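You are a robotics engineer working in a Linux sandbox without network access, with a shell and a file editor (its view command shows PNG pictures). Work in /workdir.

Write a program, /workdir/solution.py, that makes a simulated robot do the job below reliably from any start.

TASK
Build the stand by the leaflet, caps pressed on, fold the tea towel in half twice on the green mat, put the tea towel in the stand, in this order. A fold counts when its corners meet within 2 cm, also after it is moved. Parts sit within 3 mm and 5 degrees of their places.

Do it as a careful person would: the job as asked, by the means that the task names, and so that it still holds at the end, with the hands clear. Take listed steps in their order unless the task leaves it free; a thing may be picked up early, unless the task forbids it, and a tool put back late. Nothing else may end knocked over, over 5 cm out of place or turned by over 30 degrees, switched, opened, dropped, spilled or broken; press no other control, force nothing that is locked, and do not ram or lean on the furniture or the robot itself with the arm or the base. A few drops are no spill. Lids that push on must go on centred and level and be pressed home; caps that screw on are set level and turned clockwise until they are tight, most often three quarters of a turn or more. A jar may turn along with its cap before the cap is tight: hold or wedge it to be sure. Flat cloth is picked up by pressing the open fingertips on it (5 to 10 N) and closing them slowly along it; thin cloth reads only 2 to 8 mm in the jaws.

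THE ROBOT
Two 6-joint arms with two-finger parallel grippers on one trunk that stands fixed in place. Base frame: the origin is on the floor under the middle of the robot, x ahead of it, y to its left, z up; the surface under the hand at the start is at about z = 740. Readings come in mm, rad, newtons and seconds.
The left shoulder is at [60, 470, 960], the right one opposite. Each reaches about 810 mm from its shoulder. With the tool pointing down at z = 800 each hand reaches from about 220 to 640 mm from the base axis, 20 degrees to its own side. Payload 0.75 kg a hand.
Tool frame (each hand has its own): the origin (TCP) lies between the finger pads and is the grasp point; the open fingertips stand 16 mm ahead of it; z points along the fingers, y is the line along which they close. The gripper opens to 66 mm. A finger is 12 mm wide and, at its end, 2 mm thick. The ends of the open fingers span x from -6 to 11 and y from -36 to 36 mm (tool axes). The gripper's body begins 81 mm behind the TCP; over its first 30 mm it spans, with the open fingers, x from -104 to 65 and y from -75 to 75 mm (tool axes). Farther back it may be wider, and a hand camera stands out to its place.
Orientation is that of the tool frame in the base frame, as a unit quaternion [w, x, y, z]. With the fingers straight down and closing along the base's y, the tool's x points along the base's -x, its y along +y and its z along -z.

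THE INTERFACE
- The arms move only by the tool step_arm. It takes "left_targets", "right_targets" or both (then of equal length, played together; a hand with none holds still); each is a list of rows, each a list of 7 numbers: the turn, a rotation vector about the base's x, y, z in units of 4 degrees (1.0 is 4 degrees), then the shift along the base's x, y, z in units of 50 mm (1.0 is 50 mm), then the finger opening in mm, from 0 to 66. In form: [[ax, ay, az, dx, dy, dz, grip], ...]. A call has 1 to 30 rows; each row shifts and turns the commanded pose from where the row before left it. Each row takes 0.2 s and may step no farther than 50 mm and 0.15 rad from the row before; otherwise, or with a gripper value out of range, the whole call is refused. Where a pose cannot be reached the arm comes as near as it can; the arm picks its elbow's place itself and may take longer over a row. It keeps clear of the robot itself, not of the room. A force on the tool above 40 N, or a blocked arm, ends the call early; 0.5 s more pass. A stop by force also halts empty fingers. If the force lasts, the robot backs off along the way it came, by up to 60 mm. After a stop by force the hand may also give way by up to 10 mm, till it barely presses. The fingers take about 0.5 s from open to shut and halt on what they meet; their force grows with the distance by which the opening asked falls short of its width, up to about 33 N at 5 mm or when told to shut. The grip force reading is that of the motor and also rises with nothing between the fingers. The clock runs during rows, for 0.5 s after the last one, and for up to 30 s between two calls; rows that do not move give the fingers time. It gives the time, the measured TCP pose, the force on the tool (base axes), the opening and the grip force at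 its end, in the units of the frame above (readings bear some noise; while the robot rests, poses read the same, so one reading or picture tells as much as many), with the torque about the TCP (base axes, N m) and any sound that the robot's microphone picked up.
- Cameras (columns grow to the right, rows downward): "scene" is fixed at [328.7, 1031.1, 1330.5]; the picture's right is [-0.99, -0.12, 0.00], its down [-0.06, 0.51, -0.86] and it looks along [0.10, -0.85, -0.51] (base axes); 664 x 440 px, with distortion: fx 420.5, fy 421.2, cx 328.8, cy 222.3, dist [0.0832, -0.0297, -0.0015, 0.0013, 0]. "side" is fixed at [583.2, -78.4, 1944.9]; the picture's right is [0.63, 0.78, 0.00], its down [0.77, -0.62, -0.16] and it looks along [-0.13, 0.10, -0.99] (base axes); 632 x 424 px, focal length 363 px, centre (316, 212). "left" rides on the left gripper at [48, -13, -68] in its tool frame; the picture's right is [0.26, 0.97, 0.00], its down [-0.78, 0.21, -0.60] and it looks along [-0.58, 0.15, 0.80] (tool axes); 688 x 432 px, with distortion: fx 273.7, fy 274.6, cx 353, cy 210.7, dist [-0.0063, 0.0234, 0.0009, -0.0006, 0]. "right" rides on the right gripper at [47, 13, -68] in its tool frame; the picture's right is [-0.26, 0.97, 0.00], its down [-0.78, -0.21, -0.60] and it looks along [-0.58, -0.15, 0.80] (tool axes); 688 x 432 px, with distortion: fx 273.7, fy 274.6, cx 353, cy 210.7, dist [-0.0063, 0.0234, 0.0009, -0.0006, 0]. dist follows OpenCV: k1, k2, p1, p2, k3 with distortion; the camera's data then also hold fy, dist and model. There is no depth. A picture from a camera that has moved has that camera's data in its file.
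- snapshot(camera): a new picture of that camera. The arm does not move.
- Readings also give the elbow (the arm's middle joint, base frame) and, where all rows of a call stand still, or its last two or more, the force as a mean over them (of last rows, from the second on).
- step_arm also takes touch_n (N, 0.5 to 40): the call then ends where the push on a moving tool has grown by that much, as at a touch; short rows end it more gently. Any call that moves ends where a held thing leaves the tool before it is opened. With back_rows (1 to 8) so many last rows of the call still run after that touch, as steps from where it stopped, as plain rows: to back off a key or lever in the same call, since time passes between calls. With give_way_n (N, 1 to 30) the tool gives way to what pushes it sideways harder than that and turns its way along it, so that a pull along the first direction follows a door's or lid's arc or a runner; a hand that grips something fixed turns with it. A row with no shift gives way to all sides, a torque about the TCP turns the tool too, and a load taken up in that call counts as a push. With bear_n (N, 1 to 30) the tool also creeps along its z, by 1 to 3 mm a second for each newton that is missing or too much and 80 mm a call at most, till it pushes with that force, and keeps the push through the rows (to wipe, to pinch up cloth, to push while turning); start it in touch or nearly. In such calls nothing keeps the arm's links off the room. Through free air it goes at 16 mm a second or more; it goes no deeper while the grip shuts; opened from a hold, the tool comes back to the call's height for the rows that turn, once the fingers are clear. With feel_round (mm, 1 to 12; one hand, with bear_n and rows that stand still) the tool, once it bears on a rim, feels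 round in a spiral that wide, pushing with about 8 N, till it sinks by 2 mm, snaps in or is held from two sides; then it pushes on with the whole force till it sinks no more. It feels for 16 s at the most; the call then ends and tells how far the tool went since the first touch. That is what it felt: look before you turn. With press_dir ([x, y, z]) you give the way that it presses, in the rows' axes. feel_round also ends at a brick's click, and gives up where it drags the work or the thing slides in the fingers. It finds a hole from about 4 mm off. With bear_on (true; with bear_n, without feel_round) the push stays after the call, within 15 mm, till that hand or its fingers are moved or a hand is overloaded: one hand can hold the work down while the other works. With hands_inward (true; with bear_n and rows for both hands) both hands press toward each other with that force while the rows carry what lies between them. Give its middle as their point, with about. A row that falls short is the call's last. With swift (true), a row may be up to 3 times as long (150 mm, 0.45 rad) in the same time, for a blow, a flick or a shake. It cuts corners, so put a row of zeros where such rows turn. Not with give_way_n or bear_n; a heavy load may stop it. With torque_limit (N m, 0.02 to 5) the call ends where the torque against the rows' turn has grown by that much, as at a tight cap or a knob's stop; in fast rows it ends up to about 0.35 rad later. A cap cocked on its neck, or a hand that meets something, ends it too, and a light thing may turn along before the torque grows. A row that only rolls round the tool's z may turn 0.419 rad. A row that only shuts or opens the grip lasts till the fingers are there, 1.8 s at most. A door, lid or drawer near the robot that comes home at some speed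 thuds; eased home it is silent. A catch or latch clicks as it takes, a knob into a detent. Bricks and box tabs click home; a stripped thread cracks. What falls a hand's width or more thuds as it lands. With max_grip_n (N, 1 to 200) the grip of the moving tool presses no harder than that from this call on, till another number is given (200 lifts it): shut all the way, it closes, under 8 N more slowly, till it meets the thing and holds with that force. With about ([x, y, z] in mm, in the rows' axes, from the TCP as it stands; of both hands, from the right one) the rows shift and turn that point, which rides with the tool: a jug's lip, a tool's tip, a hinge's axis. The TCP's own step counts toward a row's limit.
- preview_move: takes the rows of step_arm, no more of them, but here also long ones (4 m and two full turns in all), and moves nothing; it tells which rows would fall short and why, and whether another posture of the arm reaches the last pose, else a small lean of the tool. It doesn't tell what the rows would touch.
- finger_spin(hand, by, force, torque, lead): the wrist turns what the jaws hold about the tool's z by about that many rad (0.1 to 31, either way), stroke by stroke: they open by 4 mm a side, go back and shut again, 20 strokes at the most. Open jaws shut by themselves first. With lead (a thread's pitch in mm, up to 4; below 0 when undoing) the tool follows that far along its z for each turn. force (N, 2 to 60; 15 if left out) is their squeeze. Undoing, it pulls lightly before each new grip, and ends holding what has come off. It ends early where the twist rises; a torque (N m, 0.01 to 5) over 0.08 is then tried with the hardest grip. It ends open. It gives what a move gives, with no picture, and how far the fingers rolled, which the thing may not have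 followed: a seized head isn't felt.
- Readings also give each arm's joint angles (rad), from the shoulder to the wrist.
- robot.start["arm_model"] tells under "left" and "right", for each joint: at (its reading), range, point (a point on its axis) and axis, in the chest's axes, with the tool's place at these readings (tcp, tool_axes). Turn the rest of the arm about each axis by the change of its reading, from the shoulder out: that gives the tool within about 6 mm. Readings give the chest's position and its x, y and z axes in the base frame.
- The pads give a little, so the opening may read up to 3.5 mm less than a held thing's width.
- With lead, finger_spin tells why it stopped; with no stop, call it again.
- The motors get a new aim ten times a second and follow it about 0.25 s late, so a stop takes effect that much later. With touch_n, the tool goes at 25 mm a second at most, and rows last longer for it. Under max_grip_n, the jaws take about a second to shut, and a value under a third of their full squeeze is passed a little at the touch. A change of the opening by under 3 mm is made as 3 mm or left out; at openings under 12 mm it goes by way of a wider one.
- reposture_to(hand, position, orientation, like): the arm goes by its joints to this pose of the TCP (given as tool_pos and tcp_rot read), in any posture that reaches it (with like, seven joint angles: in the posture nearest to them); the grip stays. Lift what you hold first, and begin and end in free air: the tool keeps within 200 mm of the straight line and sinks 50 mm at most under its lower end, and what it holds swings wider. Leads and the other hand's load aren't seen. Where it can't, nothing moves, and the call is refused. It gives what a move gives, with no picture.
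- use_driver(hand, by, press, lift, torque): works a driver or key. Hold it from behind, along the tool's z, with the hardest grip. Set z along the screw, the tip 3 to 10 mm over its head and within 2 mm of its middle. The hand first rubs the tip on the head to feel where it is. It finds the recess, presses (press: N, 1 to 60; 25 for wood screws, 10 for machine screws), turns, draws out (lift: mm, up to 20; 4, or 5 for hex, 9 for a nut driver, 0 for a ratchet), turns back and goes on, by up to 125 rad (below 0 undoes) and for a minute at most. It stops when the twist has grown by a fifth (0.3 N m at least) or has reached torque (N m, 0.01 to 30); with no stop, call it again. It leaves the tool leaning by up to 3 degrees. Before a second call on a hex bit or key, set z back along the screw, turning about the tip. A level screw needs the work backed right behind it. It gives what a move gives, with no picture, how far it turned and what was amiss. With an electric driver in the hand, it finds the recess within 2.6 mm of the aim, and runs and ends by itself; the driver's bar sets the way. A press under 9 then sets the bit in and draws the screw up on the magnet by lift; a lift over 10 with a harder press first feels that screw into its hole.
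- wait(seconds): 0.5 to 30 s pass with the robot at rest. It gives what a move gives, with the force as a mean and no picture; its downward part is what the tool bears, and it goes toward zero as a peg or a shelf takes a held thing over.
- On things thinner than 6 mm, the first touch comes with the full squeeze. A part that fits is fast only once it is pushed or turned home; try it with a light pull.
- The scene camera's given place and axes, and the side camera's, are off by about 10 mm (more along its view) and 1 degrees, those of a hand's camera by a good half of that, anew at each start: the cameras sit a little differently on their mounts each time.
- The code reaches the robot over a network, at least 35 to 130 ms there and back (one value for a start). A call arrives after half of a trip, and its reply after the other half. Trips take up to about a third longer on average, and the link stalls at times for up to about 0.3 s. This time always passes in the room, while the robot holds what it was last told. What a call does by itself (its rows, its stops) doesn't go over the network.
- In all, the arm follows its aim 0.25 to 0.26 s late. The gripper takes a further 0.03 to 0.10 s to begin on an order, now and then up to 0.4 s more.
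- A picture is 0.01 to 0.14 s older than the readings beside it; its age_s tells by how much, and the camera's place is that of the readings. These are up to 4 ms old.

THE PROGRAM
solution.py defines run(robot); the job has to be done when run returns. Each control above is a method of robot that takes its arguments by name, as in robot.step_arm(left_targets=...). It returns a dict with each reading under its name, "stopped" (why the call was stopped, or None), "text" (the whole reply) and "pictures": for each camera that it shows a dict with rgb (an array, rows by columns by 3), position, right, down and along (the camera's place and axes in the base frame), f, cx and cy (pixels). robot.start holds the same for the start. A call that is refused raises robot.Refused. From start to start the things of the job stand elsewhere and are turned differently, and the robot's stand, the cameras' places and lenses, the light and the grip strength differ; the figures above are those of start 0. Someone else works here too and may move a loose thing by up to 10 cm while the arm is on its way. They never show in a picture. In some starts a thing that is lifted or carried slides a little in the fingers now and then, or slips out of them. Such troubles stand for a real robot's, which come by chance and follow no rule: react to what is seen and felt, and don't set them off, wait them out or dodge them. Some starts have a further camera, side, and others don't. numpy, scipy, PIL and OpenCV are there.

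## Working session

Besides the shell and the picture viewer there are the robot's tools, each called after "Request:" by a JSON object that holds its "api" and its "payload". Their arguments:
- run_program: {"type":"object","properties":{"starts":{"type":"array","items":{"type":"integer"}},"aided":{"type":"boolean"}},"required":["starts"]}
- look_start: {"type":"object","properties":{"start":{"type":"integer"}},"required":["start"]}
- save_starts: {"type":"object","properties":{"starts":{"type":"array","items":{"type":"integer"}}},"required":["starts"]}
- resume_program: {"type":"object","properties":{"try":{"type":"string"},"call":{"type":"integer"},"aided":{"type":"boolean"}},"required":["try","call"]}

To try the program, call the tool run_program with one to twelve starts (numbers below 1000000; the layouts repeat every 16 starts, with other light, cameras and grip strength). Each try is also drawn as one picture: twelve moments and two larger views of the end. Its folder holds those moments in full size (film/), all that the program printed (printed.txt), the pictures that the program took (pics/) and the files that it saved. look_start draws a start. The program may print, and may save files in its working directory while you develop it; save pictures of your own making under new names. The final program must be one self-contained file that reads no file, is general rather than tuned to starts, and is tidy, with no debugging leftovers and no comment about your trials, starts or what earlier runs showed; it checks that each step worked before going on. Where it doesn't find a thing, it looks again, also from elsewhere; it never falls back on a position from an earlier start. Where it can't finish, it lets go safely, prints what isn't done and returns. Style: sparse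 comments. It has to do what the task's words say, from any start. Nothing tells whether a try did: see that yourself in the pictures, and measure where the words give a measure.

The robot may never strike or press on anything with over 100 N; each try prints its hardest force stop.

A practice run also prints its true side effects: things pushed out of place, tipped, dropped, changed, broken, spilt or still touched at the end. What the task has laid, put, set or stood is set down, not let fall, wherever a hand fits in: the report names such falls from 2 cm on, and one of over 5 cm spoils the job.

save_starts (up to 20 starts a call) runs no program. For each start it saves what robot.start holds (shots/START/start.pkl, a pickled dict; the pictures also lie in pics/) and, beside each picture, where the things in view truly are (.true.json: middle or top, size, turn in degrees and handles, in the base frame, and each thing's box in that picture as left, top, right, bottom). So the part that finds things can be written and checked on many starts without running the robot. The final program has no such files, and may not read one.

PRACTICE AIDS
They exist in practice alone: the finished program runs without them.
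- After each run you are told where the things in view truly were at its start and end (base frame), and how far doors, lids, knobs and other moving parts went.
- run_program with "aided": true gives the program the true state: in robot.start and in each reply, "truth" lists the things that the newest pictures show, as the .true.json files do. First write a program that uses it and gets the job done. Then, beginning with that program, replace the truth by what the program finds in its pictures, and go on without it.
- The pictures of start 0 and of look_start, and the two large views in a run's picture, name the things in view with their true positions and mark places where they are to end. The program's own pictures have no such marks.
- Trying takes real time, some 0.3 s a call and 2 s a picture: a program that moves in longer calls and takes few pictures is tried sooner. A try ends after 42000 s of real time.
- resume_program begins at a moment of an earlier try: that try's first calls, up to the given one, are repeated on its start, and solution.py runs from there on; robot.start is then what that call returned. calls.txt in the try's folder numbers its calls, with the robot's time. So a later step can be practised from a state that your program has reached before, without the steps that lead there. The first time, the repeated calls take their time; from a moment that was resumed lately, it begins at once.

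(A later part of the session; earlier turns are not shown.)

```bash
cd /workdir/dev; cat >> lib.py <<'E'
def truth_things(s):
    import json
    seen={}
    for f in glob.glob(f'/workdir/shots/{s%16}/pics/*.true.json'):
        for t in json.load(open(f))['things']: seen[(t['name'],tuple(t.get('centre',t.get('top'))))]=t
    return list(seen.values())
def overlay(s,things):
    im=s.rgb.copy()
    for t in things:
        if 'centre' not in t or 'yaw' not in t: continue
        T=frame(t['centre'],rz(rad(t['yaw'])))
        if 'slat' in t['name'] and 'board' not in t['name']:
            L=t['size'][0]/2; dots(im,s.project(apply(T,[[a*L,b*9,5.5] for a in(-1,1) for b in (-1,1)]+[[L-10,0,5.5],[10-L,0,5.5]])),(255,0,255))
        if t['name']=='stand':
            dots(im,s.project(apply(T,[[a*113,b*143,-27.5] for a in(-1,1) for b in (-1,1)]+[[a*100,b*130,z] for a in(-1,1) for b in (-1,1) for z in (-27.5,39.5)])),(0,0,255))
        if t['name']=='dowel cap': dots(im,s.project(apply(T,[[0,0,9.5]])),(0,255,0))
    return im
E
python3 -c "
from lib import *
ims=[]
for st,idx in ((2,(1,9)),(3,(3,10))):
    S=shots(f'006_start{st}','test'); T=truth_things(st)
    ims+=[overlay(S[i],T) for i in idx]
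grid(ims)
"
```

```text
(no output)
```

View /workdir/view/a.png

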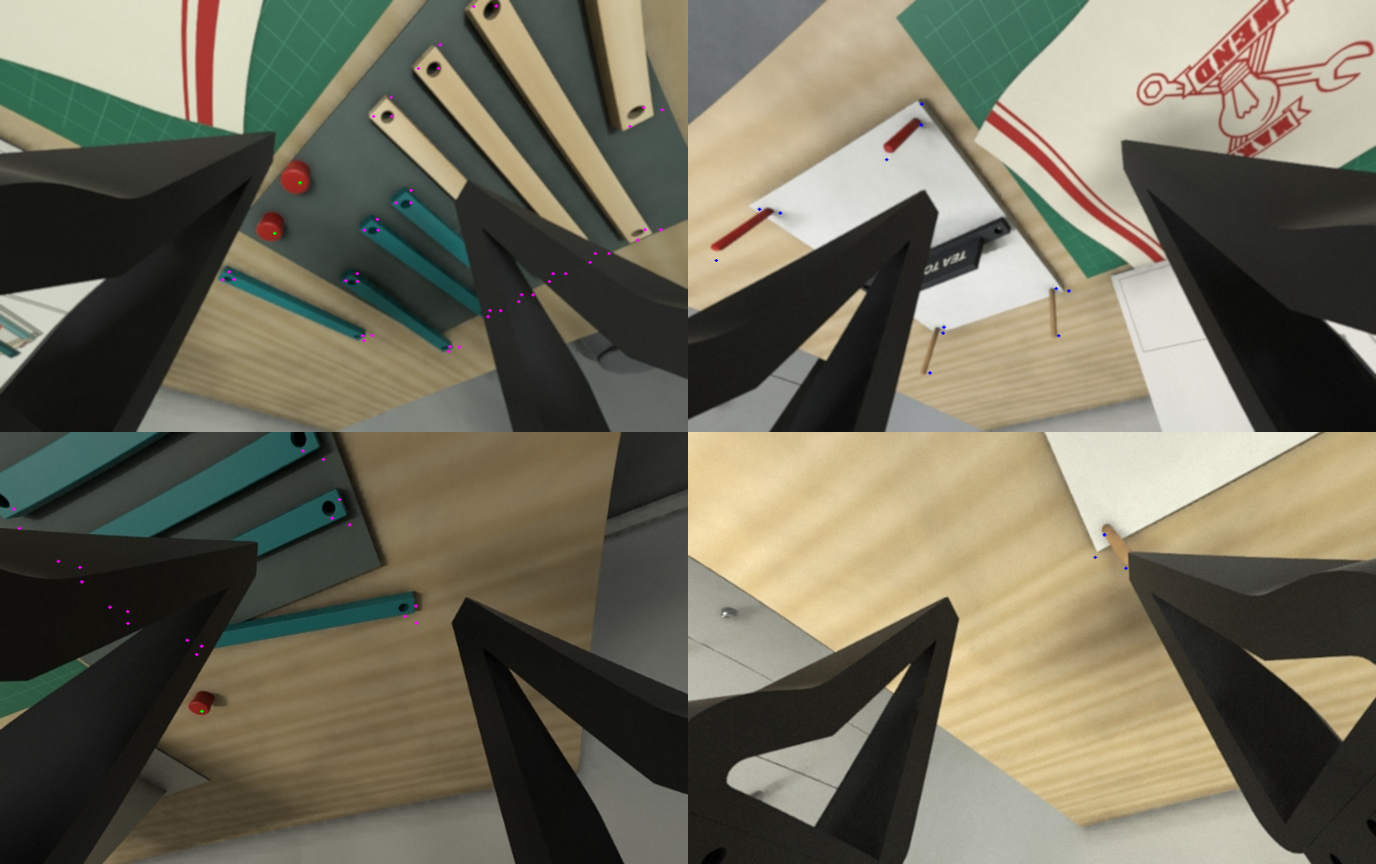

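```bash
cd /workdir/dev
python3 -c "
from lib import *
from an1 import posef
L=pickle.load(open('../runs/005_start0/log.pkl','rb')); h='right'; a=Arm(h,start(0))
def jac(q):
    T=a.fk(q); return np.array([np.r_[(a.fk(q+1e-5*e)-T)[:3,3]/1000,turn_of(a.fk(q+1e-5*e)@inverse(T))]/1e-5 for e in np.eye(6)]).T
E=[e for e in L]
X=[];Y=[]
for e in E:
    qc=a.ik(frame(*e[2][h])); qm=a.ik(frame(*posef(e[1],h)))
    X.append(deg(qm-qc)); Y.append(jac(qm).T@np.r_[e[1][h+'_contact_force'],e[1][h+'_moment']])
X=np.array(X);Y=np.array(Y)
for j in range(6):
    c=np.polyfit(X[:,j],Y[:,j],1); print(j,'Nm/deg',c.round(3),'corr',np.corrcoef(X[:,j],Y[:,j])[0,1].round(2),'sd',X[:,j].std().round(2),Y[:,j].std().round(3))
"
```

```text
0 Nm/deg [ 0.22 -0.01] corr 0.14 sd 0.16 0.245
1 Nm/deg [ 0.81 -0.67] corr 0.66 sd 0.41 0.499
2 Nm/deg [ 0.75 -0.23] corr 0.32 sd 0.28 0.668
3 Nm/deg [ 0.16 -0.02] corr 0.2 sd 0.13 0.108
4 Nm/deg [0.62 0.11] corr 0.37 sd 0.24 0.399
5 Nm/deg [ 0.06 -0.01] corr 0.3 sd 0.18 0.037
```

```bash
cd /workdir; python3 - <<'E'
import re
s=open('src/b_arm.py').read()
s=s.replace("""FRICTION = rad([0.33, 0.7, 0.4, 0.15, 0.12, 0.2])
SAG = rad([0.0, 0.14, 0.06, 0.0, 0.0, 0.0])
""","""FRICTION, LOAD_FRICTION = rad([0.33, 0.1, 0.38, 0.15, 0.1, 0.2]), rad([0, 0.08, 0, 0, 0, 0])
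SAG = rad([0.0, 0.13, 0.085, 0.0, 0.0, 0.0])
""")
a=s.index("        share = (slack + 1) / 2"); b=s.index("    def natural_heading")
s=s[:a]+"""        load = self.load(q)
        return SAG * load - slack * (FRICTION + LOAD_FRICTION * np.abs(load))

"""+s[b:]
s=s.replace("        self.bias = np.zeros((2, 6))\n","")
s=s.replace("""        stopped = self.send(aims, **options)
        if not stopped and not options:
            for arm in paths:
                arm.learn(before[arm], 0.0)
        return stopped
""","""        return self.send(aims, **options)
""")
s=s.replace("""            for arm in aims:
                arm.learn(before[arm], 0.0)
""","")
s=s.replace("aims, before, slacks = {}, {}, {}","aims, slacks = {}, {}").replace("aims[arm], before[arm] = [], arm.read","aims[arm] = []").replace("last, slack, aim = arm.reading_for(path[0]), arm.slack, arm.aim","last, slack = arm.reading_for(path[0]), arm.slack")
s=s.replace("aims, before = {}, {}","aims = {}").replace("aims[arm], before[arm] = [(arm.aim + aim) / 2, aim], arm.read","aims[arm] = [(arm.aim + aim) / 2, aim]")
open('src/b_arm.py','w').write(s)
s=open('src/c_shot.py').read()
s=s.replace("[0.7, 0.7, 1, 2, 2, 2, 5, 5, 5, 0.6, 0.6, 0.6, 0.05, 0.1, 0.5, 0.5]","[2, 1, 1, 4, 3, 3, 5, 5, 5, 0.5, 0.5, 0.5, 0.03, 0.05, 0.3, 0.3]")
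open('src/c_shot.py','w').write(s)
E
cat > dev/devtools.py <<'E'
def load_cal(rig, run):
    with open(f'/workdir/runs/{run}/log.pkl', 'rb') as f:
        while True:
            try: e = pickle.load(f)
            except Exception: break
            if e[0] == 'shot':
                arm = getattr(rig, e[3]); arm.errors = e[5]; arm.mount = e[6]
    for arm in rig.arms: arm.goal = arm.pose

def peek(rig, tag, cams=('scene', 'side')):
    for c in cams:
        r = rig.robot.snapshot(camera=c); rig.calls += 1
        keep('peek', tag, c, r['pictures'][c]['rgb'])
    rig.truth = r.get('truth')
    for t in rig.truth or []:
        if t['name'] == 'tea towel':
            say('PEEK', rig.calls, tag, t.get('own_corners'), t.get('top_z'), t.get('lies_open'))
            return np.array(t['own_corners'])

def rest_pose(arm):
    return tool_pose(arm.shoulder + [260, 0, 40], 0)
E
cat > dev/e6.py <<'E'
def run(robot):
    try:
        rig = Rig(robot); load_cal(rig, '006_start0')
        for arm in rig.arms: rig.resync(arm, rest_pose(arm))
        arm = rig.right
        rig.move(arm, tool_pose([480, -560, 850], 0))
        q0 = arm.aim.copy()
        for j in (5, 4, 0):
            out = []
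            for a in np.arange(0, 2.1, 0.15):
                q = q0.copy(); q[j] += rad(a); T = arm.fk(q); x, y, z, w = Rotation.from_matrix(T[:3, :3]).as_quat()
                c = rig.clock
                r = rig.take(robot.reposture_to(hand='right', position=T[:3, 3].tolist(), orientation=[w, x, y, z], like=[*q[:2], 0, *q[2:]]))
                out.append(np.r_[deg(arm.read - q0)[j], (arm.fk(arm.read) - T)[:3, 3], rig.clock - c])
            say('rep', j, '\n', np.array(out).T); q0 = q; arm.aim = q
        rig.resync(arm)
        rig.move(arm, tool_pose([480, -560, 770], 0))
        for z in list(range(764, 735, -2)) + list(range(738, 766, 4)):
            rig.follow({arm: [tool_pose([480, -560, z], 0)]})
            say('press', z, arm.pose[:3, 3], arm.force, rig.reply['right_moment'], deg(arm.read - arm.aim))
        rig.move(arm, tool_pose([480, -560, 900], 0))
        c = peek(rig, 'start')
        nl, nr, fr, fl = c
        u = unit(at_height(fl - nl + fr - nr, 0)); v = np.cross(UP, u)
        g = {rig.left: fl - 22 * u - 25 * v, rig.right: fr - 22 * u + 25 * v}
        hd = bearing(u); pitch = rad(15)
        def tip(p, z, hd=hd, pitch=pitch):
            T = tool_pose(at_height(p, z), hd, pitch); return shifted(T, -TIP * T[:3, 2])
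        for a in rig.arms: a.grip = 36
        rig.move_together({a: [tip(g[a], 860), tip(g[a], 755)] for a in rig.arms})
        rig.settle(*rig.arms, within=2)
        for a in rig.arms: rig.shoot(a, 'pre')
        rig.move_together({a: [tip(g[a], 734)] for a in rig.arms}, speed=30)
        for a in rig.arms: say('down', a.pose[:3, 3], a.force)
        for w in (30, 24, 18, 12, 0):
            for a in rig.arms: a.grip = w
            rig.send({a: [a.aim] * 2 for a in rig.arms}); say('grip', [(a.opening, a.force) for a in rig.arms])
        for a in rig.arms: rig.shoot(a, 'pinched')
        peek(rig, 'pinched')
        rig.move_together({a: [tip(g[a] - 10 * u, 790)] for a in rig.arms}, speed=60)
        say('grip', [(a.opening, a.force) for a in rig.arms])
        for a in rig.arms: rig.shoot(a, 'lifted')
        peek(rig, 'lifted')
        rig.move_together({a: [tip(g[a] - 118 * u, 840)] for a in rig.arms}, speed=80); peek(rig, 'mid')
        rig.move_together({a: [tip(g[a] - 200 * u, 800), tip(g[a] - 232 * u, 752)] for a in rig.arms}, speed=80); peek(rig, 'over')
        for a in rig.arms: rig.shoot(a, 'over')
        for a in rig.arms: a.grip = 36
        rig.send({a: [a.aim] * 3 for a in rig.arms}); peek(rig, 'open')
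        rig.move_together({a: [raised(a.goal, 130)] for a in rig.arms}, speed=80)
        for a in rig.arms: rig.shoot(a, 'after')
        rig.move_together({a: [rest_pose(a)] for a in rig.arms})
        peek(rig, 'end')
    except Exception:
        say(traceback.format_exc())
E
python3 dev/build.py dev/devtools.py dev/e6.py
```

```text
(no output)
```

Request:
{"api": "run_program", "payload": {"starts": [0], "aided": true}}

```text
start 0: the program ran to its end; ended at 102 s after 112 calls; force stops 1, the hardest at 40 N; side effects: none; picture: runs/007_start0/film.png
truly, at the start (base frame, mm): stand middle [499.0, -344.0, 779.0], turned -98.0 degrees; long slat middle [328.0, 432.0, 754.0], turned -87.0 degrees; long slat middle [371.0, 435.0, 754.0], turned -87.0 degrees; long slat middle [414.0, 437.0, 754.0], turned -87.0 degrees; long slat middle [457.0, 440.0, 754.0], turned -87.0 degrees; short slat middle [497.0, 482.0, 754.0], turned -87.0 degrees; short slat middle [540.0, 484.0, 754.0], turned -87.0 degrees; short slat middle [583.0, 486.0, 754.0], turned -87.0 degrees; short slat middle [628.0, 520.0, 754.0], turned 86.0 degrees; price board middle [499.0, -344.0, 778.0], turned -98.0 degrees; dowel cap middle [514.0, 295.0, 758.0], turned -160.0 degrees; dowel cap middle [628.0, 310.0, 758.0], turned -46.0 degrees; tea towel middle [433.0, 32.0, 741.0], its own corners [[327.0, 261.0, 741.0], [262.0, -134.0, 733.0], [532.0, -190.0, 741.0], [599.0, 205.0, 741.0]], 100% lying open; green mat top [485.0, 30.0, 740.0], turned -90.0 degrees; stand top [499.0, -344.0, 752.0], turned -98.0 degrees
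truly, at the end (base frame, mm): stand middle [499.0, -344.0, 779.0], turned -98.0 degrees; long slat middle [328.0, 432.0, 754.0], turned -87.0 degrees; long slat middle [371.0, 435.0, 754.0], turned -87.0 degrees; long slat middle [414.0, 437.0, 754.0], turned -87.0 degrees; long slat middle [457.0, 440.0, 754.0], turned -87.0 degrees; short slat middle [497.0, 482.0, 754.0], turned -87.0 degrees; short slat middle [540.0, 484.0, 754.0], turned -87.0 degrees; short slat middle [583.0, 486.0, 754.0], turned -87.0 degrees; short slat middle [628.0, 520.0, 754.0], turned 86.0 degrees; price board middle [499.0, -344.0, 778.0], turned -98.0 degrees; dowel cap middle [514.0, 295.0, 758.0], turned -160.0 degrees; dowel cap middle [628.0, 310.0, 758.0], turned -46.0 degrees; tea towel middle [384.0, 77.0, 745.0], its own corners [[341.0, 272.0, 741.0], [291.0, -119.0, 741.0], [545.0, -59.0, 741.0], [361.0, 262.0, 755.0]], 61% lying open; green mat top [485.0, 30.0, 740.0], turned -90.0 degrees; slat board middle [478.0, 441.0, 744.0], turned -87.0 degrees
```

```bash
cd /workdir/dev; grep -v -e shot -e settle ../runs/007_start0/log.txt | cut -c1-190; cat >> lib.py <<'E'
def peeks(r,cam='scene',box=None): 
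    E=[e for e in records(r,'peek') if e[2]==cam]
    return [e[3] if box is None else e[3][box[1]:box[3],box[0]:box[2]] for e in E],[e[1] for e in E]
E
python3 -c "
from lib import *
a,l=peeks('007_start0','scene',(200,120,420,300)); grid(a[1:],cols=3,scale=2,labels=l[1:])
S=shots('007_start0'); grid([s.rgb for s in S[:6]],'/workdir/view/b.png',cols=2,scale=0.75,labels=[s.tag for s in S])
"
```

```text
rep 5 
 [[ 0.29  0.37  0.38  0.38  0.38  0.6   0.6   0.6   0.72  0.73  1.41  1.41  1.41  1.41  2.01]
 [-6.06 -5.46 -5.36 -5.36 -5.36 -3.96 -3.96 -3.96 -4.66 -4.66 -5.06 -5.06 -5.06 -5.06 -5.66]
 [ 3.77  3.77  3.77  3.77  3.77  3.17  3.17  3.17  3.27  3.37  3.17  3.17  3.17  3.17  3.37]
 [-6.53 -6.43 -6.43 -6.43 -6.43 -6.73 -6.73 -6.73 -6.73 -6.73 -6.73 -6.73 -6.73 -6.73 -6.63]
 [ 0.7   0.8   0.8   0.8   0.8   0.8   0.7   0.8   0.8   0.8   0.8   0.8   0.8   0.8   0.8 ]]
rep 4 
 [[ 0.18  0.18  0.18  0.18  0.03  0.94  0.94  0.94  0.81  1.53  1.39  1.39  1.31  2.13  2.12]
 [-5.66 -5.15 -4.64 -4.13 -3.32 -4.91 -4.4  -3.89 -3.18 -5.07 -4.36 -3.85 -2.74 -4.54 -4.13]
 [ 3.37  3.25  3.13  3.02  2.8   3.08  2.96  2.85  2.73  2.91  2.79  2.67  2.36  3.24  3.12]
 [-6.63 -6.63 -6.63 -6.63 -6.63 -6.63 -6.63 -6.63 -6.64 -6.45 -6.45 -6.46 -6.47 -6.59 -6.6 ]
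 [ 0.7   0.8   0.8   0.8   0.8   0.8   0.8   0.7   0.8   0.8   0.8   0.8   0.8   0.7   0.8 ]]
rep 0 
 [[ 0.32  0.31  0.3   0.3   0.3   0.45  0.54  0.59  0.6   0.98  1.07  1.23  1.48  1.48  1.5 ]
 [-4.13 -4.26 -4.29 -4.52 -4.74 -4.77 -4.59 -4.7  -4.82 -4.63 -4.44 -4.44 -4.04 -4.24 -4.44]
 [ 3.12  2.03  0.83 -0.27 -1.36 -1.76 -2.26 -2.16 -3.16 -1.96 -2.36 -2.26 -1.56 -1.86 -2.87]
 [-6.6  -6.6  -6.7  -6.7  -6.7  -6.5  -6.7  -6.6  -6.6  -6.7  -6.3  -6.5  -6.4  -6.4  -6.4 ]
 [ 0.8   0.8   0.9   0.7   0.8   0.8   0.8   0.8   0.8   0.7   0.8   0.8   0.8   0.8   0.8 ]]
press 764 [ 477.63 -560.22  763.45] [ 1.5 -0.4  0.9] [0.02, 0.08, 0.01] [ 0.3   0.2   0.24 -0.06  0.09  0.03]
press 762 [ 477.43 -560.22  760.77] [-0.8  0.5  1.3] [0.03, 0.03, 0.0] [ 0.31  0.32  0.19 -0.09  0.14  0.06]
press 760 [ 476.83 -560.62  759.07] [0.  1.1 1.1] [-0.01, 0.08, -0.02] [ 0.2   0.27  0.19  0.03  0.31 -0.14]
press 758 [ 476.73 -560.91  757.68] [-0.7  0.2  1.1] [-0.07, 0.08, 0.01] [ 0.16  0.19  0.2   0.03  0.39 -0.19]
press 756 [ 476.63 -560.6   755.29] [-2.   0.3  4.6] [-0.13, 0.01, -0.01] [ 0.2   0.27  0.15  0.    0.48 -0.12]
press 754 [ 476.63 -560.6   755.19] [-4.   1.4  6.6] [-0.15, 0.05, -0.04] [ 0.2   0.02  0.18  0.    0.73 -0.12]
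press 752 [ 476.73 -560.7   755.09] [-6.   1.9 10.6] [-0.29, 0.11, -0.12] [ 0.18 -0.27  0.29  0.04  0.83 -0.17]
press 750 [ 476.73 -560.8   754.99] [-6.9  2.4 14.7] [-0.46, 0.14, -0.14] [ 0.17 -0.53  0.34  0.04  1.08 -0.18]
press 748 [ 476.93 -561.    754.79] [-12.2   3.2  20.6] [-0.66, 0.04, -0.24] [ 0.15 -0.75  0.34  0.04  1.34 -0.09]
press 746 [ 476.93 -561.    754.79] [-10.7   3.4  22.9] [-0.67, 0.23, -0.24] [ 0.15 -1.02  0.42  0.04  1.6  -0.09]
press 744 [ 476.94 -561.19  754.4 ] [-14.6   3.6  25.5] [-0.7, 0.11, -0.25] [ 0.18 -1.25  0.52 -0.12  1.78  0.05]
press 742 [ 476.94 -561.19  754.4 ] [-12.2   4.4  27.6] [-0.17, 0.36, -0.09] [ 0.18 -1.52  0.62 -0.12  2.03  0.05]
press 740 [ 477.04 -561.19  754.3 ] [-16.4   3.2  29.8] [0.23, 0.35, -0.05] [ 0.18 -1.77  0.7  -0.12  2.29  0.05]
   STOP stopped in row 1 (right hand): the force on the tool passed its limit at 40 N (the readings are from after the stop); the commanded pose is now the measured one []
press 738 [ 476.64 -560.8   754.89] [-2.4  1.5  3.8] [-0.17, -0.1, -0.03] [ 0.24 -2.09  0.75 -0.19  2.88  0.17]
press 736 [ 476.84 -560.8   754.89] [-1.3  1.2  4. ] [-0.1, 0.1, -0.11] [ 0.25 -2.34  0.83 -0.19  3.16  0.17]
press 738 [ 479.24 -561.49  758.79] [ 0.9  0.3 -2.9] [0.01, -0.06, 0.03] [ 0.2  -1.11  0.79 -0.11  2.38 -0.04]
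press 742 [ 479.24 -561.6   763.77] [ 4.7 -1.2 -2.4] [-0.01, -0.03, -0.04] [ 0.23 -1.28  0.67 -0.24  2.34  0.08]
press 746 [ 478.33 -561.43  766.94] [ 2.5 -1.6 -1.6] [-0.03, -0.03, 0.02] [ 0.2  -1.16  0.48 -0.16  2.5  -0.01]
press 750 [ 478.23 -561.24  770.82] [ 4.2 -0.3 -2.5] [-0.01, -0.01, -0.02] [ 0.21 -1.19  0.46 -0.13  2.33 -0.01]
press 754 [ 476.92 -561.27  773.99] [ 2.3  0.  -2. ] [-0.03, -0.06, -0.01] [ 0.15 -1.07  0.35 -0.08  2.6  -0.1 ]
press 758 [ 477.02 -560.99  777.97] [ 3.  -0.4 -2.2] [0.0, -0.04, 0.04] [ 0.2  -1.04  0.25 -0.08  2.63 -0.05]
press 762 [ 476.52 -560.91  783.14] [ 3.5 -1.2 -1.9] [-0.03, -0.08, 0.0] [ 0.19 -1.24  0.33 -0.09  2.75 -0.04]
PEEK 75 start [[327.0, 261.0, 741.0], [262.0, -134.0, 733.0], [532.0, -190.0, 741.0], [599.0, 205.0, 741.0]] 742.0 1.0
down [570.82 183.62 757.69] [-6.9  4.4 10.8]
down [ 506.95 -161.87  765.34] [-3.1 -2.9  0.9]
grip [(29.9, array([-4.8,  2.8, 10.9])), (29.9, array([-3.4, -3.4,  1.4]))]
grip [(23.8, array([-2.7,  2. , 10.1])), (24.1, array([0.3, 0.4, 1.1]))]
grip [(17.6, array([-3.6,  2.8,  9.3])), (18.0, array([-4.3, -3.5,  1.7]))]
grip [(11.9, array([-1.1,  0.3,  8.3])), (11.9, array([-1.9, -2.1,  1.4]))]
grip [(2.9, array([-0.4,  0.1,  7.1])), (0.0, array([-2.8, -3.6,  0.4]))]
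PEEK 90 pinched [[345.0, 271.0, 741.0], [269.0, -123.0, 738.0], [539.0, -183.0, 741.0], [591.0, 194.0, 741.0]] 756.0 1.0
grip [(2.9, array([ 6.3, -4. , -2.1])), (0.0, array([ 4.8,  3.5, -2. ]))]
PEEK 95 lifted [[341.0, 272.0, 741.0], [275.0, -123.0, 741.0], [548.0, -170.0, 741.0], [580.0, 198.0, 784.0]] 803.0 0.98
PEEK 98 mid [[341.0, 272.0, 741.0], [285.0, -123.0, 741.0], [556.0, -107.0, 741.0], [474.0, 219.0, 834.0]] 853.0 0.74
PEEK 101 over [[341.0, 272.0, 741.0], [291.0, -119.0, 741.0], [545.0, -59.0, 741.0], [365.0, 241.0, 744.0]] 765.0 0.6
PEEK 106 open [[341.0, 272.0, 741.0], [291.0, -119.0, 741.0], [545.0, -59.0, 741.0], [363.0, 253.0, 761.0]] 771.0 0.61
PEEK 112 end [[341.0, 272.0, 741.0], [291.0, -119.0, 741.0], [545.0, -59.0, 741.0], [361.0, 262.0, 755.0]] 768.0 0.61
```

View /workdir/view/a.png

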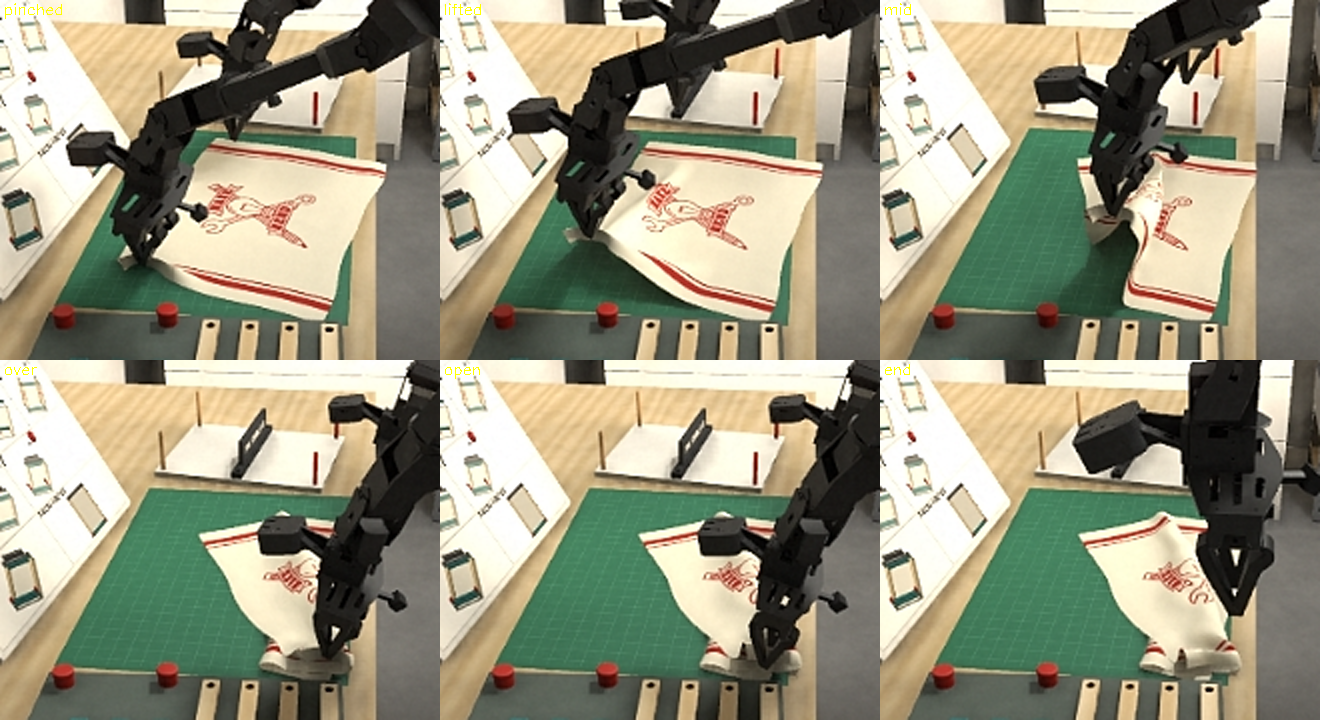

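View /workdir/view/b.png

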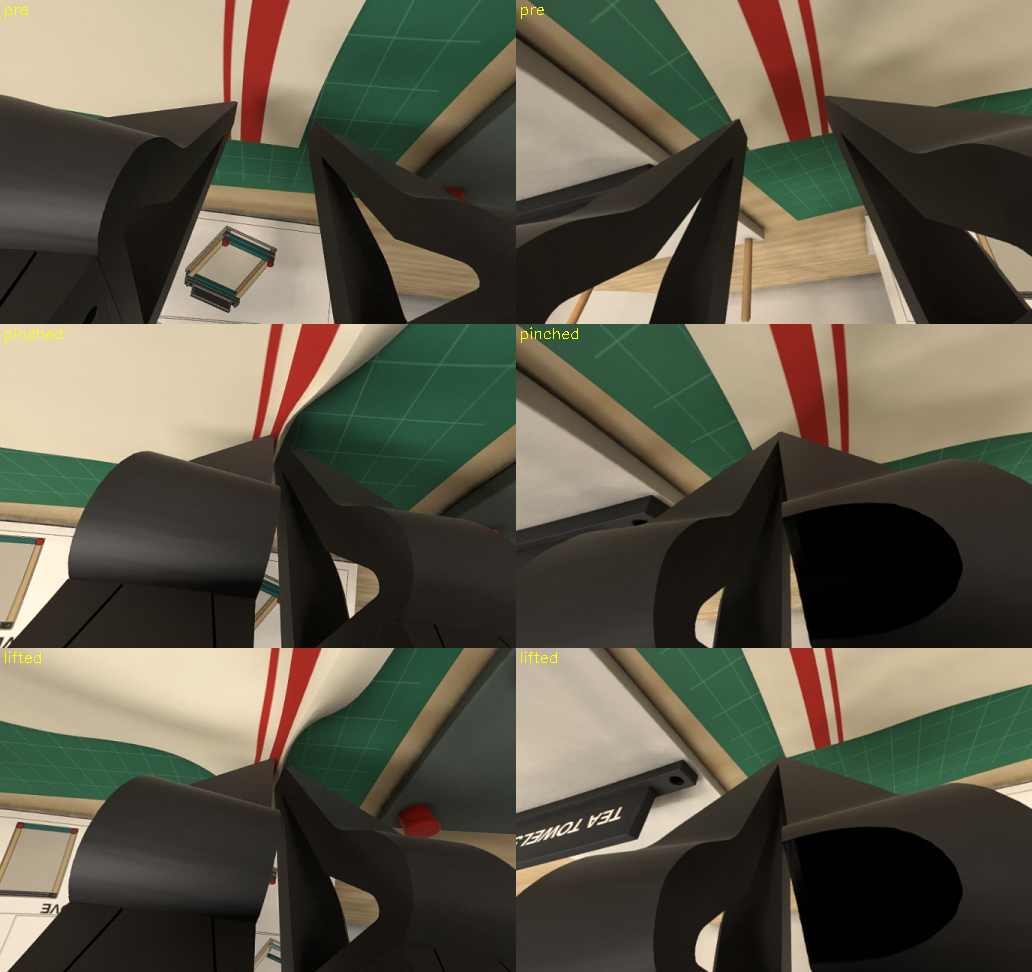

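```bash
cd /workdir
python3 - <<'E'
s=open('src/b_arm.py').read()
a=s.index("    def send("); b=s.index("    def follow(")
s=s[:a]+'''    def send(self, aims, grips=None, **options):
        """Plays joint aims, {arm: [q, ...]}, ramping to any new grips; returns why it was stopped, if it was."""
        count = len(next(iter(aims.values())))
        widths = {arm: np.linspace(arm.grip, (grips or {}).get(arm, arm.grip), count + 1)[1:] for arm in aims}
        for first in range(0, count, 30):
            rows, part = {}, slice(first, first + 30)
            for arm, path in aims.items():
                poses = [arm.fk(q) for q in [arm.aim] + path[part]]
                rows[arm.name + '_targets'] = [
                    [*(deg(turn_of(b @ inverse(a))) / 4).tolist(), *((b - a)[:3, 3] / 50).tolist(), float(width)]
                    for a, b, width in zip(poses, poses[1:], widths[arm][part])]
                arm.aim, arm.grip = path[part][-1], widths[arm][part][-1]
            reply = self.take(self.robot.step_arm(**rows, **options))
            if reply['stopped'] or 'out of reach' in reply['text']:
                say('   STOP', reply['stopped'], [l for l in reply['text'].split('\\n') if 'reach' in l])  #dev
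                for arm in aims:
                    arm.aim, arm.goal = arm.read.copy(), arm.pose
                return reply['stopped'] or 'out of reach'
        return None

'''+s[b:]
s=s.replace("steps.insert(0, min(top, 3.0 * 2 ** len(steps)))","steps.insert(0, min(top, 6.0 * 2 ** len(steps)))")
s=s.replace("""    def move_together(self, paths, speed=180.0):
        stopped = self.follow(paths, speed)""","""    def move_together(self, paths, speed=180.0, **options):
        stopped = self.follow(paths, speed, **options)""")
open('src/b_arm.py','w').write(s)
E
cat > dev/e7.py <<'E'
def run(robot):
    import os
    V = int(os.getcwd().split('start')[-1]) // 16
    try:
        rig = Rig(robot); load_cal(rig, '006_start0')
        for arm in rig.arms: rig.resync(arm, rest_pose(arm))
        if V == 0:
            arm = rig.right
            rig.move(arm, tool_pose([480, -560, 850], 0))
            q0 = arm.aim.copy()
            for j in (5, 4, 0):
                out = []
                for a in np.arange(0, 2.1, 0.15):
                    q = q0.copy(); q[j] += rad(a); T = arm.fk(q)
                    rig.send({arm: [arm.ik(raised(T, 6)), q]})
                    out.append(np.r_[deg(arm.read - q0)[j], (arm.fk(arm.read) - T)[:3, 3]])
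                say('wig', j, '\n', np.array(out).T); q0 = q
            rig.move(arm, rest_pose(arm))
        c = peek(rig, 'start')
        nl, nr, fr, fl = c
        u = unit(at_height(fl - nl + fr - nr, 0)); v = np.cross(UP, u)
        # turn of heading (left arm), opening, inset u, inset v, pitch0, pitch1
        th, w, iu, iv, p0, p1 = [(0, 36, 14, 22, 15, 35), (0, 24, 8, 14, 10, 35), (-90, 36, 14, 12, 20, 0), (-90, 30, 19, 12, 20, 0), (-45, 36, 17, 17, 15, 15), (-45, 26, 12, 12, 15, 15)][V]
        g = {rig.left: fl - iu * u - iv * v, rig.right: fr - iu * u + iv * v}
        hd = {a: bearing(u) + a.side * rad(th) for a in rig.arms}
        def tip(a, p, z, pitch):
            T = tool_pose(at_height(p, z), hd[a], rad(pitch)); return shifted(T, -TIP * T[:3, 2])
        for a in rig.arms: a.grip = w
        rig.move_together({a: [tip(a, g[a], 860, p0), tip(a, g[a], 752, p0)] for a in rig.arms})
        rig.settle(*rig.arms, within=2)
        rig.move_together({a: [tip(a, g[a], 736, p0)] for a in rig.arms}, speed=30)
        say('down', [(a.pose[:3, 3], a.force) for a in rig.arms])
        for a in rig.arms:
            y = toward(hd[a] + np.pi / 2); inward = -(u + a.side * v)
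            g[a] = g[a] + y * np.sign(y @ inward) * (w / 2 - 2) * (1 if th == 0 else 0.5)
        rig.move_together({a: [tip(a, g[a], 736, p0)] for a in rig.arms}, speed=10, grips={a: 0 for a in rig.arms})
        rig.send({a: [a.aim] * 2 for a in rig.arms})
        say('grip', [(a.opening, a.force) for a in rig.arms])
        peek(rig, 'pinched', ('scene',))
        back = {rig.left: (g[rig.left] - fl) @ u, rig.right: (g[rig.right] - fr) @ u}
        rig.move_together({a: [tip(a, g[a], 760, p0), tip(a, g[a] + 25 * u, 775, p0)] for a in rig.arms}, speed=60)
        say('grip', [(a.opening, a.force) for a in rig.arms])
        c = peek(rig, 'lifted', ('scene',)); nl, nr, fr, fl = c
        for a in rig.arms: rig.shoot(a, 'lifted')
        g = {a: g[a] + 25 * u for a in g}
        end = {rig.left: g[rig.left] + u * ((nl - g[rig.left]) @ u - back[rig.left]), rig.right: g[rig.right] + u * ((nr - g[rig.right]) @ u - back[rig.right])}
        def arc(a, ts): return [tip(a, g[a] + (end[a] - g[a]) * (1 - np.cos(t * np.pi)) / 2, 750 + 25 * (1 - t) + 85 * np.sin(t * np.pi), p0 + (p1 - p0) * t) for t in ts]
        rig.move_together({a: arc(a, (0.15, 0.3, 0.4, 0.5)) for a in rig.arms}, speed=80); peek(rig, 'mid', ('scene',))
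        rig.move_together({a: arc(a, (0.6, 0.7, 0.85, 1)) for a in rig.arms}, speed=80); peek(rig, 'over', ('scene',))
        for a in rig.arms: rig.shoot(a, 'over')
        rig.send({a: [a.aim] * 4 for a in rig.arms}, grips={a: 30 for a in rig.arms})
        rig.move_together({a: [raised(a.goal, 130)] for a in rig.arms}, speed=80)
        for a in rig.arms: rig.shoot(a, 'after')
        rig.move_together({a: [rest_pose(a)] for a in rig.arms})
        c = peek(rig, 'end'); say('GAPS', norm(c[0] - c[3]), norm(c[1] - c[2]))
    except Exception:
        say(traceback.format_exc())
E
python3 dev/build.py dev/devtools.py dev/e7.py
```

```text
(no output)
```

Request:
{"api": "run_program", "payload": {"starts": [0,16,32,48,64,80], "aided": true}}

```text
start 0: the program ran to its end; ended at 82 s after 75 calls; force stops 0; side effects: none; picture: runs/008_start0/film.png
truly, at the start (base frame, mm): stand middle [499.0, -344.0, 779.0], turned -98.0 degrees; long slat middle [328.0, 432.0, 754.0], turned -87.0 degrees; long slat middle [371.0, 435.0, 754.0], turned -87.0 degrees; long slat middle [414.0, 437.0, 754.0], turned -87.0 degrees; long slat middle [457.0, 440.0, 754.0], turned -87.0 degrees; short slat middle [497.0, 482.0, 754.0], turned -87.0 degrees; short slat middle [540.0, 484.0, 754.0], turned -87.0 degrees; short slat middle [583.0, 486.0, 754.0], turned -87.0 degrees; short slat middle [628.0, 520.0, 754.0], turned 86.0 degrees; price board middle [499.0, -344.0, 778.0], turned -98.0 degrees; dowel cap middle [514.0, 295.0, 758.0], turned -160.0 degrees; dowel cap middle [628.0, 310.0, 758.0], turned -46.0 degrees; tea towel middle [433.0, 32.0, 741.0], its own corners [[327.0, 261.0, 741.0], [262.0, -134.0, 733.0], [532.0, -190.0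, 741.0], [599.0, 205.0, 741.0]], 100% lying open; green mat top [485.0, 30.0, 740.0], turned -90.0 degrees; stand top [499.0, -344.0, 752.0], turned -98.0 degrees
truly, at the end (base frame, mm): stand middle [499.0, -344.0, 779.0], turned -98.0 degrees; long slat middle [328.0, 432.0, 754.0], turned -87.0 degrees; long slat middle [371.0, 435.0, 754.0], turned -87.0 degrees; long slat middle [414.0, 437.0, 754.0], turned -87.0 degrees; long slat middle [457.0, 440.0, 754.0], turned -87.0 degrees; short slat middle [497.0, 482.0, 754.0], turned -87.0 degrees; short slat middle [540.0, 484.0, 754.0], turned -87.0 degrees; short slat middle [583.0, 486.0, 754.0], turned -87.0 degrees; short slat middle [628.0, 520.0, 754.0], turned 86.0 degrees; price board middle [499.0, -344.0, 778.0], turned -98.0 degrees; dowel cap middle [514.0, 295.0, 758.0], turned -160.0 degrees; dowel cap middle [628.0, 310.0, 758.0], turned -46.0 degrees; tea towel middle [396.0, 63.0, 745.0], its own corners [[364.0, 273.0, 741.0], [284.0, -117.0, 741.0], [541.0, -91.0, 741.0], [365.0, 244.0, 747.0]], 60% lying open; green mat top [485.0, 30.0, 740.0], turned -90.0 degrees; slat board middle [478.0, 441.0, 744.0], turned -87.0 degrees

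start 16: the program ran to its end; ended at 26 s after 22 calls; force stops 0; side effects: none; picture: runs/008_start16/film.png
truly, at the start (base frame, mm): stand middle [499.0, -344.0, 779.0], turned -98.0 degrees; long slat middle [328.0, 432.0, 754.0], turned -87.0 degrees; long slat middle [371.0, 435.0, 754.0], turned -87.0 degrees; long slat middle [414.0, 437.0, 754.0], turned -87.0 degrees; long slat middle [457.0, 440.0, 754.0], turned -87.0 degrees; short slat middle [497.0, 482.0, 754.0], turned -87.0 degrees; short slat middle [540.0, 484.0, 754.0], turned -87.0 degrees; short slat middle [583.0, 486.0, 754.0], turned -87.0 degrees; short slat middle [628.0, 520.0, 754.0], turned 86.0 degrees; price board middle [499.0, -344.0, 778.0], turned -98.0 degrees; dowel cap middle [514.0, 295.0, 758.0], turned -160.0 degrees; dowel cap middle [628.0, 310.0, 758.0], turned -46.0 degrees; tea towel middle [433.0, 32.0, 741.0], its own corners [[327.0, 261.0, 741.0], [262.0, -134.0, 733.0], [532.0, -190.0, 741.0], [599.0, 205.0, 741.0]], 100% lying open; green mat top [485.0, 30.0, 740.0], turned -90.0 degrees; stand top [499.0, -344.0, 752.0], turned -98.0 degrees
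truly, at the end (base frame, mm): stand middle [499.0, -344.0, 779.0], turned -98.0 degrees; long slat middle [328.0, 432.0, 754.0], turned -87.0 degrees; long slat middle [371.0, 435.0, 754.0], turned -87.0 degrees; long slat middle [414.0, 437.0, 754.0], turned -87.0 degrees; long slat middle [457.0, 440.0, 754.0], turned -87.0 degrees; short slat middle [497.0, 482.0, 754.0], turned -87.0 degrees; short slat middle [540.0, 484.0, 754.0], turned -87.0 degrees; short slat middle [583.0, 486.0, 754.0], turned -87.0 degrees; short slat middle [628.0, 520.0, 754.0], turned 86.0 degrees; price board middle [499.0, -344.0, 778.0], turned -98.0 degrees; dowel cap middle [514.0, 295.0, 758.0], turned -160.0 degrees; dowel cap middle [628.0, 310.0, 758.0], turned -46.0 degrees; tea towel middle [436.0, 33.0, 741.0], its own corners [[330.0, 262.0, 741.0], [266.0, -134.0, 736.0], [536.0, -187.0, 741.0], [599.0, 206.0, 741.0]], 100% lying open; green mat top [485.0, 30.0, 740.0], turned -90.0 degrees; stand top [499.0, -344.0, 752.0], turned -98.0 degrees; slat board middle [478.0, 441.0, 744.0], turned -87.0 degrees

start 32: the program ran to its end; ended at 38 s after 31 calls; force stops 0; side effects: none; picture: runs/008_start32/film.png
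truly, at the start (base frame, mm): stand middle [499.0, -344.0, 779.0], turned -98.0 degrees; long slat middle [328.0, 432.0, 754.0], turned -87.0 degrees; long slat middle [371.0, 435.0, 754.0], turned -87.0 degrees; long slat middle [414.0, 437.0, 754.0], turned -87.0 degrees; long slat middle [457.0, 440.0, 754.0], turned -87.0 degrees; short slat middle [497.0, 482.0, 754.0], turned -87.0 degrees; short slat middle [540.0, 484.0, 754.0], turned -87.0 degrees; short slat middle [583.0, 486.0, 754.0], turned -87.0 degrees; short slat middle [628.0, 520.0, 754.0], turned 86.0 degrees; price board middle [499.0, -344.0, 778.0], turned -98.0 degrees; dowel cap middle [514.0, 295.0, 758.0], turned -160.0 degrees; dowel cap middle [628.0, 310.0, 758.0], turned -46.0 degrees; tea towel middle [433.0, 32.0, 741.0], its own corners [[327.0, 261.0, 741.0], [262.0, -134.0, 733.0], [532.0, -190.0, 741.0], [599.0, 205.0, 741.0]], 100% lying open; green mat top [485.0, 30.0, 740.0], turned -90.0 degrees; stand top [499.0, -344.0, 752.0], turned -98.0 degrees
truly, at the end (base frame, mm): stand middle [499.0, -344.0, 779.0], turned -98.0 degrees; long slat middle [328.0, 432.0, 754.0], turned -87.0 degrees; long slat middle [371.0, 435.0, 754.0], turned -87.0 degrees; long slat middle [414.0, 437.0, 754.0], turned -87.0 degrees; long slat middle [457.0, 440.0, 754.0], turned -87.0 degrees; short slat middle [497.0, 482.0, 754.0], turned -87.0 degrees; short slat middle [540.0, 484.0, 754.0], turned -87.0 degrees; short slat middle [583.0, 486.0, 754.0], turned -87.0 degrees; short slat middle [628.0, 520.0, 754.0], turned 86.0 degrees; price board middle [499.0, -344.0, 778.0], turned -98.0 degrees; dowel cap middle [514.0, 295.0, 758.0], turned -160.0 degrees; dowel cap middle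 [628.0, 310.0, 758.0], turned -46.0 degrees; tea towel middle [440.0, 29.0, 741.0], its own corners [[329.0, 256.0, 741.0], [274.0, -142.0, 741.0], [541.0, -190.0, 741.0], [594.0, 204.0, 741.0]], 100% lying open; green mat top [485.0, 30.0, 740.0], turned -90.0 degrees; stand top [499.0, -344.0, 752.0], turned -98.0 degrees; slat board middle [478.0, 441.0, 744.0], turned -87.0 degrees

start 48: the program ran to its end; ended at 33 s after 29 calls; force stops 0; side effects: none; picture: runs/008_start48/film.png
truly, at the start (base frame, mm): stand middle [499.0, -343.0, 779.0], turned -97.0 degrees; long slat middle [328.0, 433.0, 754.0], turned -87.0 degrees; long slat middle [371.0, 435.0, 754.0], turned -87.0 degrees; long slat middle [414.0, 437.0, 754.0], turned -87.0 degrees; long slat middle [456.0, 440.0, 754.0], turned -87.0 degrees; short slat middle [497.0, 482.0, 754.0], turned -87.0 degrees; short slat middle [540.0, 484.0, 754.0], turned -87.0 degrees; short slat middle [582.0, 487.0, 754.0], turned -87.0 degrees; short slat middle [628.0, 520.0, 754.0], turned 86.0 degrees; price board middle [499.0, -343.0, 778.0], turned -97.0 degrees; dowel cap middle [514.0, 296.0, 758.0], turned -160.0 degrees; dowel cap middle [627.0, 310.0, 758.0], turned -46.0 degrees; tea towel middle [433.0, 32.0, 741.0], its own corners [[327.0, 261.0, 741.0], [263.0, -134.0, 733.0], [533.0, -190.0, 741.0], [599.0, 206.0, 741.0]], 100% lying open; green mat top [485.0, 30.0, 740.0], turned -90.0 degrees; stand top [499.0, -343.0, 752.0], turned -97.0 degrees
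truly, at the end (base frame, mm): stand middle [499.0, -343.0, 779.0], turned -97.0 degrees; long slat middle [328.0, 433.0, 754.0], turned -87.0 degrees; long slat middle [371.0, 435.0, 754.0], turned -87.0 degrees; long slat middle [414.0, 437.0, 754.0], turned -87.0 degrees; long slat middle [456.0, 440.0, 754.0], turned -87.0 degrees; short slat middle [497.0, 482.0, 754.0], turned -87.0 degrees; short slat middle [540.0, 484.0, 754.0], turned -87.0 degrees; short slat middle [582.0, 487.0, 754.0], turned -87.0 degrees; short slat middle [628.0, 520.0, 754.0], turned 86.0 degrees; price board middle [499.0, -343.0, 778.0], turned -97.0 degrees; dowel cap middle [514.0, 296.0, 758.0], turned -160.0 degrees; dowel cap middle [627.0, 310.0, 758.0], turned -46.0 degrees; tea towel middle [437.0, 31.0, 741.0], its own corners [[325.0, 257.0, 741.0], [271.0, -140.0, 739.0], [539.0, -189.0, 741.0], [591.0, 206.0, 741.0]], 100% lying open; green mat top [485.0, 30.0, 740.0], turned -90.0 degrees; stand top [499.0, -343.0, 752.0], turned -97.0 degrees; slat board middle [478.0, 441.0, 744.0], turned -87.0 degrees

start 64: the program ran to its end; ended at 33 s after 30 calls; force stops 0; side effects: none; picture: runs/008_start64/film.png
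truly, at the start (base frame, mm): stand middle [499.0, -343.0, 779.0], turned -97.0 degrees; long slat middle [328.0, 433.0, 754.0], turned -87.0 degrees; long slat middle [371.0, 435.0, 754.0], turned -87.0 degrees; long slat middle [414.0, 437.0, 754.0], turned -87.0 degrees; long slat middle [456.0, 440.0, 754.0], turned -87.0 degrees; short slat middle [497.0, 482.0, 754.0], turned -87.0 degrees; short slat middle [540.0, 484.0, 754.0], turned -87.0 degrees; short slat middle [582.0, 487.0, 754.0], turned -87.0 degrees; short slat middle [628.0, 520.0, 754.0], turned 86.0 degrees; price board middle [499.0, -343.0, 778.0], turned -97.0 degrees; dowel cap middle [514.0, 296.0, 758.0], turned -160.0 degrees; dowel cap middle [627.0, 310.0, 758.0], turned -46.0 degrees; tea towel middle [433.0, 32.0, 741.0], its own corners [[327.0, 261.0, 741.0], [263.0, -134.0, 733.0], [533.0, -190.0, 741.0], [599.0, 206.0, 741.0]], 100% lying open; green mat top [485.0, 30.0, 740.0], turned -90.0 degrees; stand top [499.0, -343.0, 752.0], turned -97.0 degrees; slat board middle [478.0, 441.0, 744.0], turned -87.0 degrees
truly, at the end (base frame, mm): stand middle [499.0, -343.0, 779.0], turned -97.0 degrees; long slat middle [328.0, 433.0, 754.0], turned -87.0 degrees; long slat middle [371.0, 435.0, 754.0], turned -87.0 degrees; long slat middle [414.0, 437.0, 754.0], turned -87.0 degrees; long slat middle [456.0, 440.0, 754.0], turned -87.0 degrees; short slat middle [497.0, 482.0, 754.0], turned -87.0 degrees; short slat middle [540.0, 484.0, 754.0], turned -87.0 degrees; short slat middle [582.0, 487.0, 754.0], turned -87.0 degrees; short slat middle [628.0, 520.0, 754.0], turned 86.0 degrees; price board middle [499.0, -343.0, 778.0], turned -97.0 degrees; dowel cap middle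 [514.0, 296.0, 758.0], turned -160.0 degrees; dowel cap middle [627.0, 310.0, 758.0], turned -46.0 degrees; tea towel middle [412.0, 61.0, 744.0], its own corners [[356.0, 269.0, 741.0], [288.0, -119.0, 741.0], [548.0, -98.0, 741.0], [384.0, 222.0, 744.0]], 64% lying open; green mat top [485.0, 30.0, 740.0], turned -90.0 degrees; stand top [499.0, -343.0, 752.0], turned -97.0 degrees; slat board middle [478.0, 441.0, 744.0], turned -87.0 degrees

start 80: the program ran to its end; ended at 31 s after 28 calls; force stops 0; side effects: none; picture: runs/008_start80/film.png
truly, at the start (base frame, mm): stand middle [499.0, -344.0, 779.0], turned -98.0 degrees; long slat middle [328.0, 432.0, 754.0], turned -87.0 degrees; long slat middle [371.0, 435.0, 754.0], turned -87.0 degrees; long slat middle [414.0, 437.0, 754.0], turned -87.0 degrees; long slat middle [457.0, 440.0, 754.0], turned -87.0 degrees; short slat middle [497.0, 482.0, 754.0], turned -87.0 degrees; short slat middle [540.0, 484.0, 754.0], turned -87.0 degrees; short slat middle [583.0, 486.0, 754.0], turned -87.0 degrees; short slat middle [628.0, 520.0, 754.0], turned 86.0 degrees; price board middle [499.0, -344.0, 778.0], turned -98.0 degrees; dowel cap middle [514.0, 295.0, 758.0], turned -160.0 degrees; dowel cap middle [628.0, 310.0, 758.0], turned -46.0 degrees; tea towel middle [433.0, 32.0, 741.0], its own corners [[327.0, 261.0, 741.0], [262.0, -134.0, 733.0], [532.0, -190.0, 741.0], [599.0, 205.0, 741.0]], 100% lying open; green mat top [485.0, 30.0, 740.0], turned -90.0 degrees; stand top [499.0, -344.0, 752.0], turned -98.0 degrees; slat board middle [478.0, 441.0, 744.0], turned -87.0 degrees
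truly, at the end (base frame, mm): stand middle [499.0, -344.0, 779.0], turned -98.0 degrees; long slat middle [328.0, 432.0, 754.0], turned -87.0 degrees; long slat middle [371.0, 435.0, 754.0], turned -87.0 degrees; long slat middle [414.0, 437.0, 754.0], turned -87.0 degrees; long slat middle [457.0, 440.0, 754.0], turned -87.0 degrees; short slat middle [497.0, 482.0, 754.0], turned -87.0 degrees; short slat middle [540.0, 484.0, 754.0], turned -87.0 degrees; short slat middle [583.0, 486.0, 754.0], turned -87.0 degrees; short slat middle [628.0, 520.0, 754.0], turned 86.0 degrees; price board middle [499.0, -344.0, 778.0], turned -98.0 degrees; dowel cap middle [514.0, 295.0, 758.0], turned -160.0 degrees; dowel cap middle [628.0, 310.0, 758.0], turned -46.0 degrees; tea towel middle [442.0, 29.0, 741.0], its own corners [[336.0, 257.0, 741.0], [271.0, -138.0, 740.0], [536.0, -188.0, 741.0], [602.0, 200.0, 741.0]], 100% lying open; green mat top [485.0, 30.0, 740.0], turned -90.0 degrees; stand top [499.0, -344.0, 752.0], turned -98.0 degrees; slat board middle [478.0, 441.0, 744.0], turned -87.0 degrees
```

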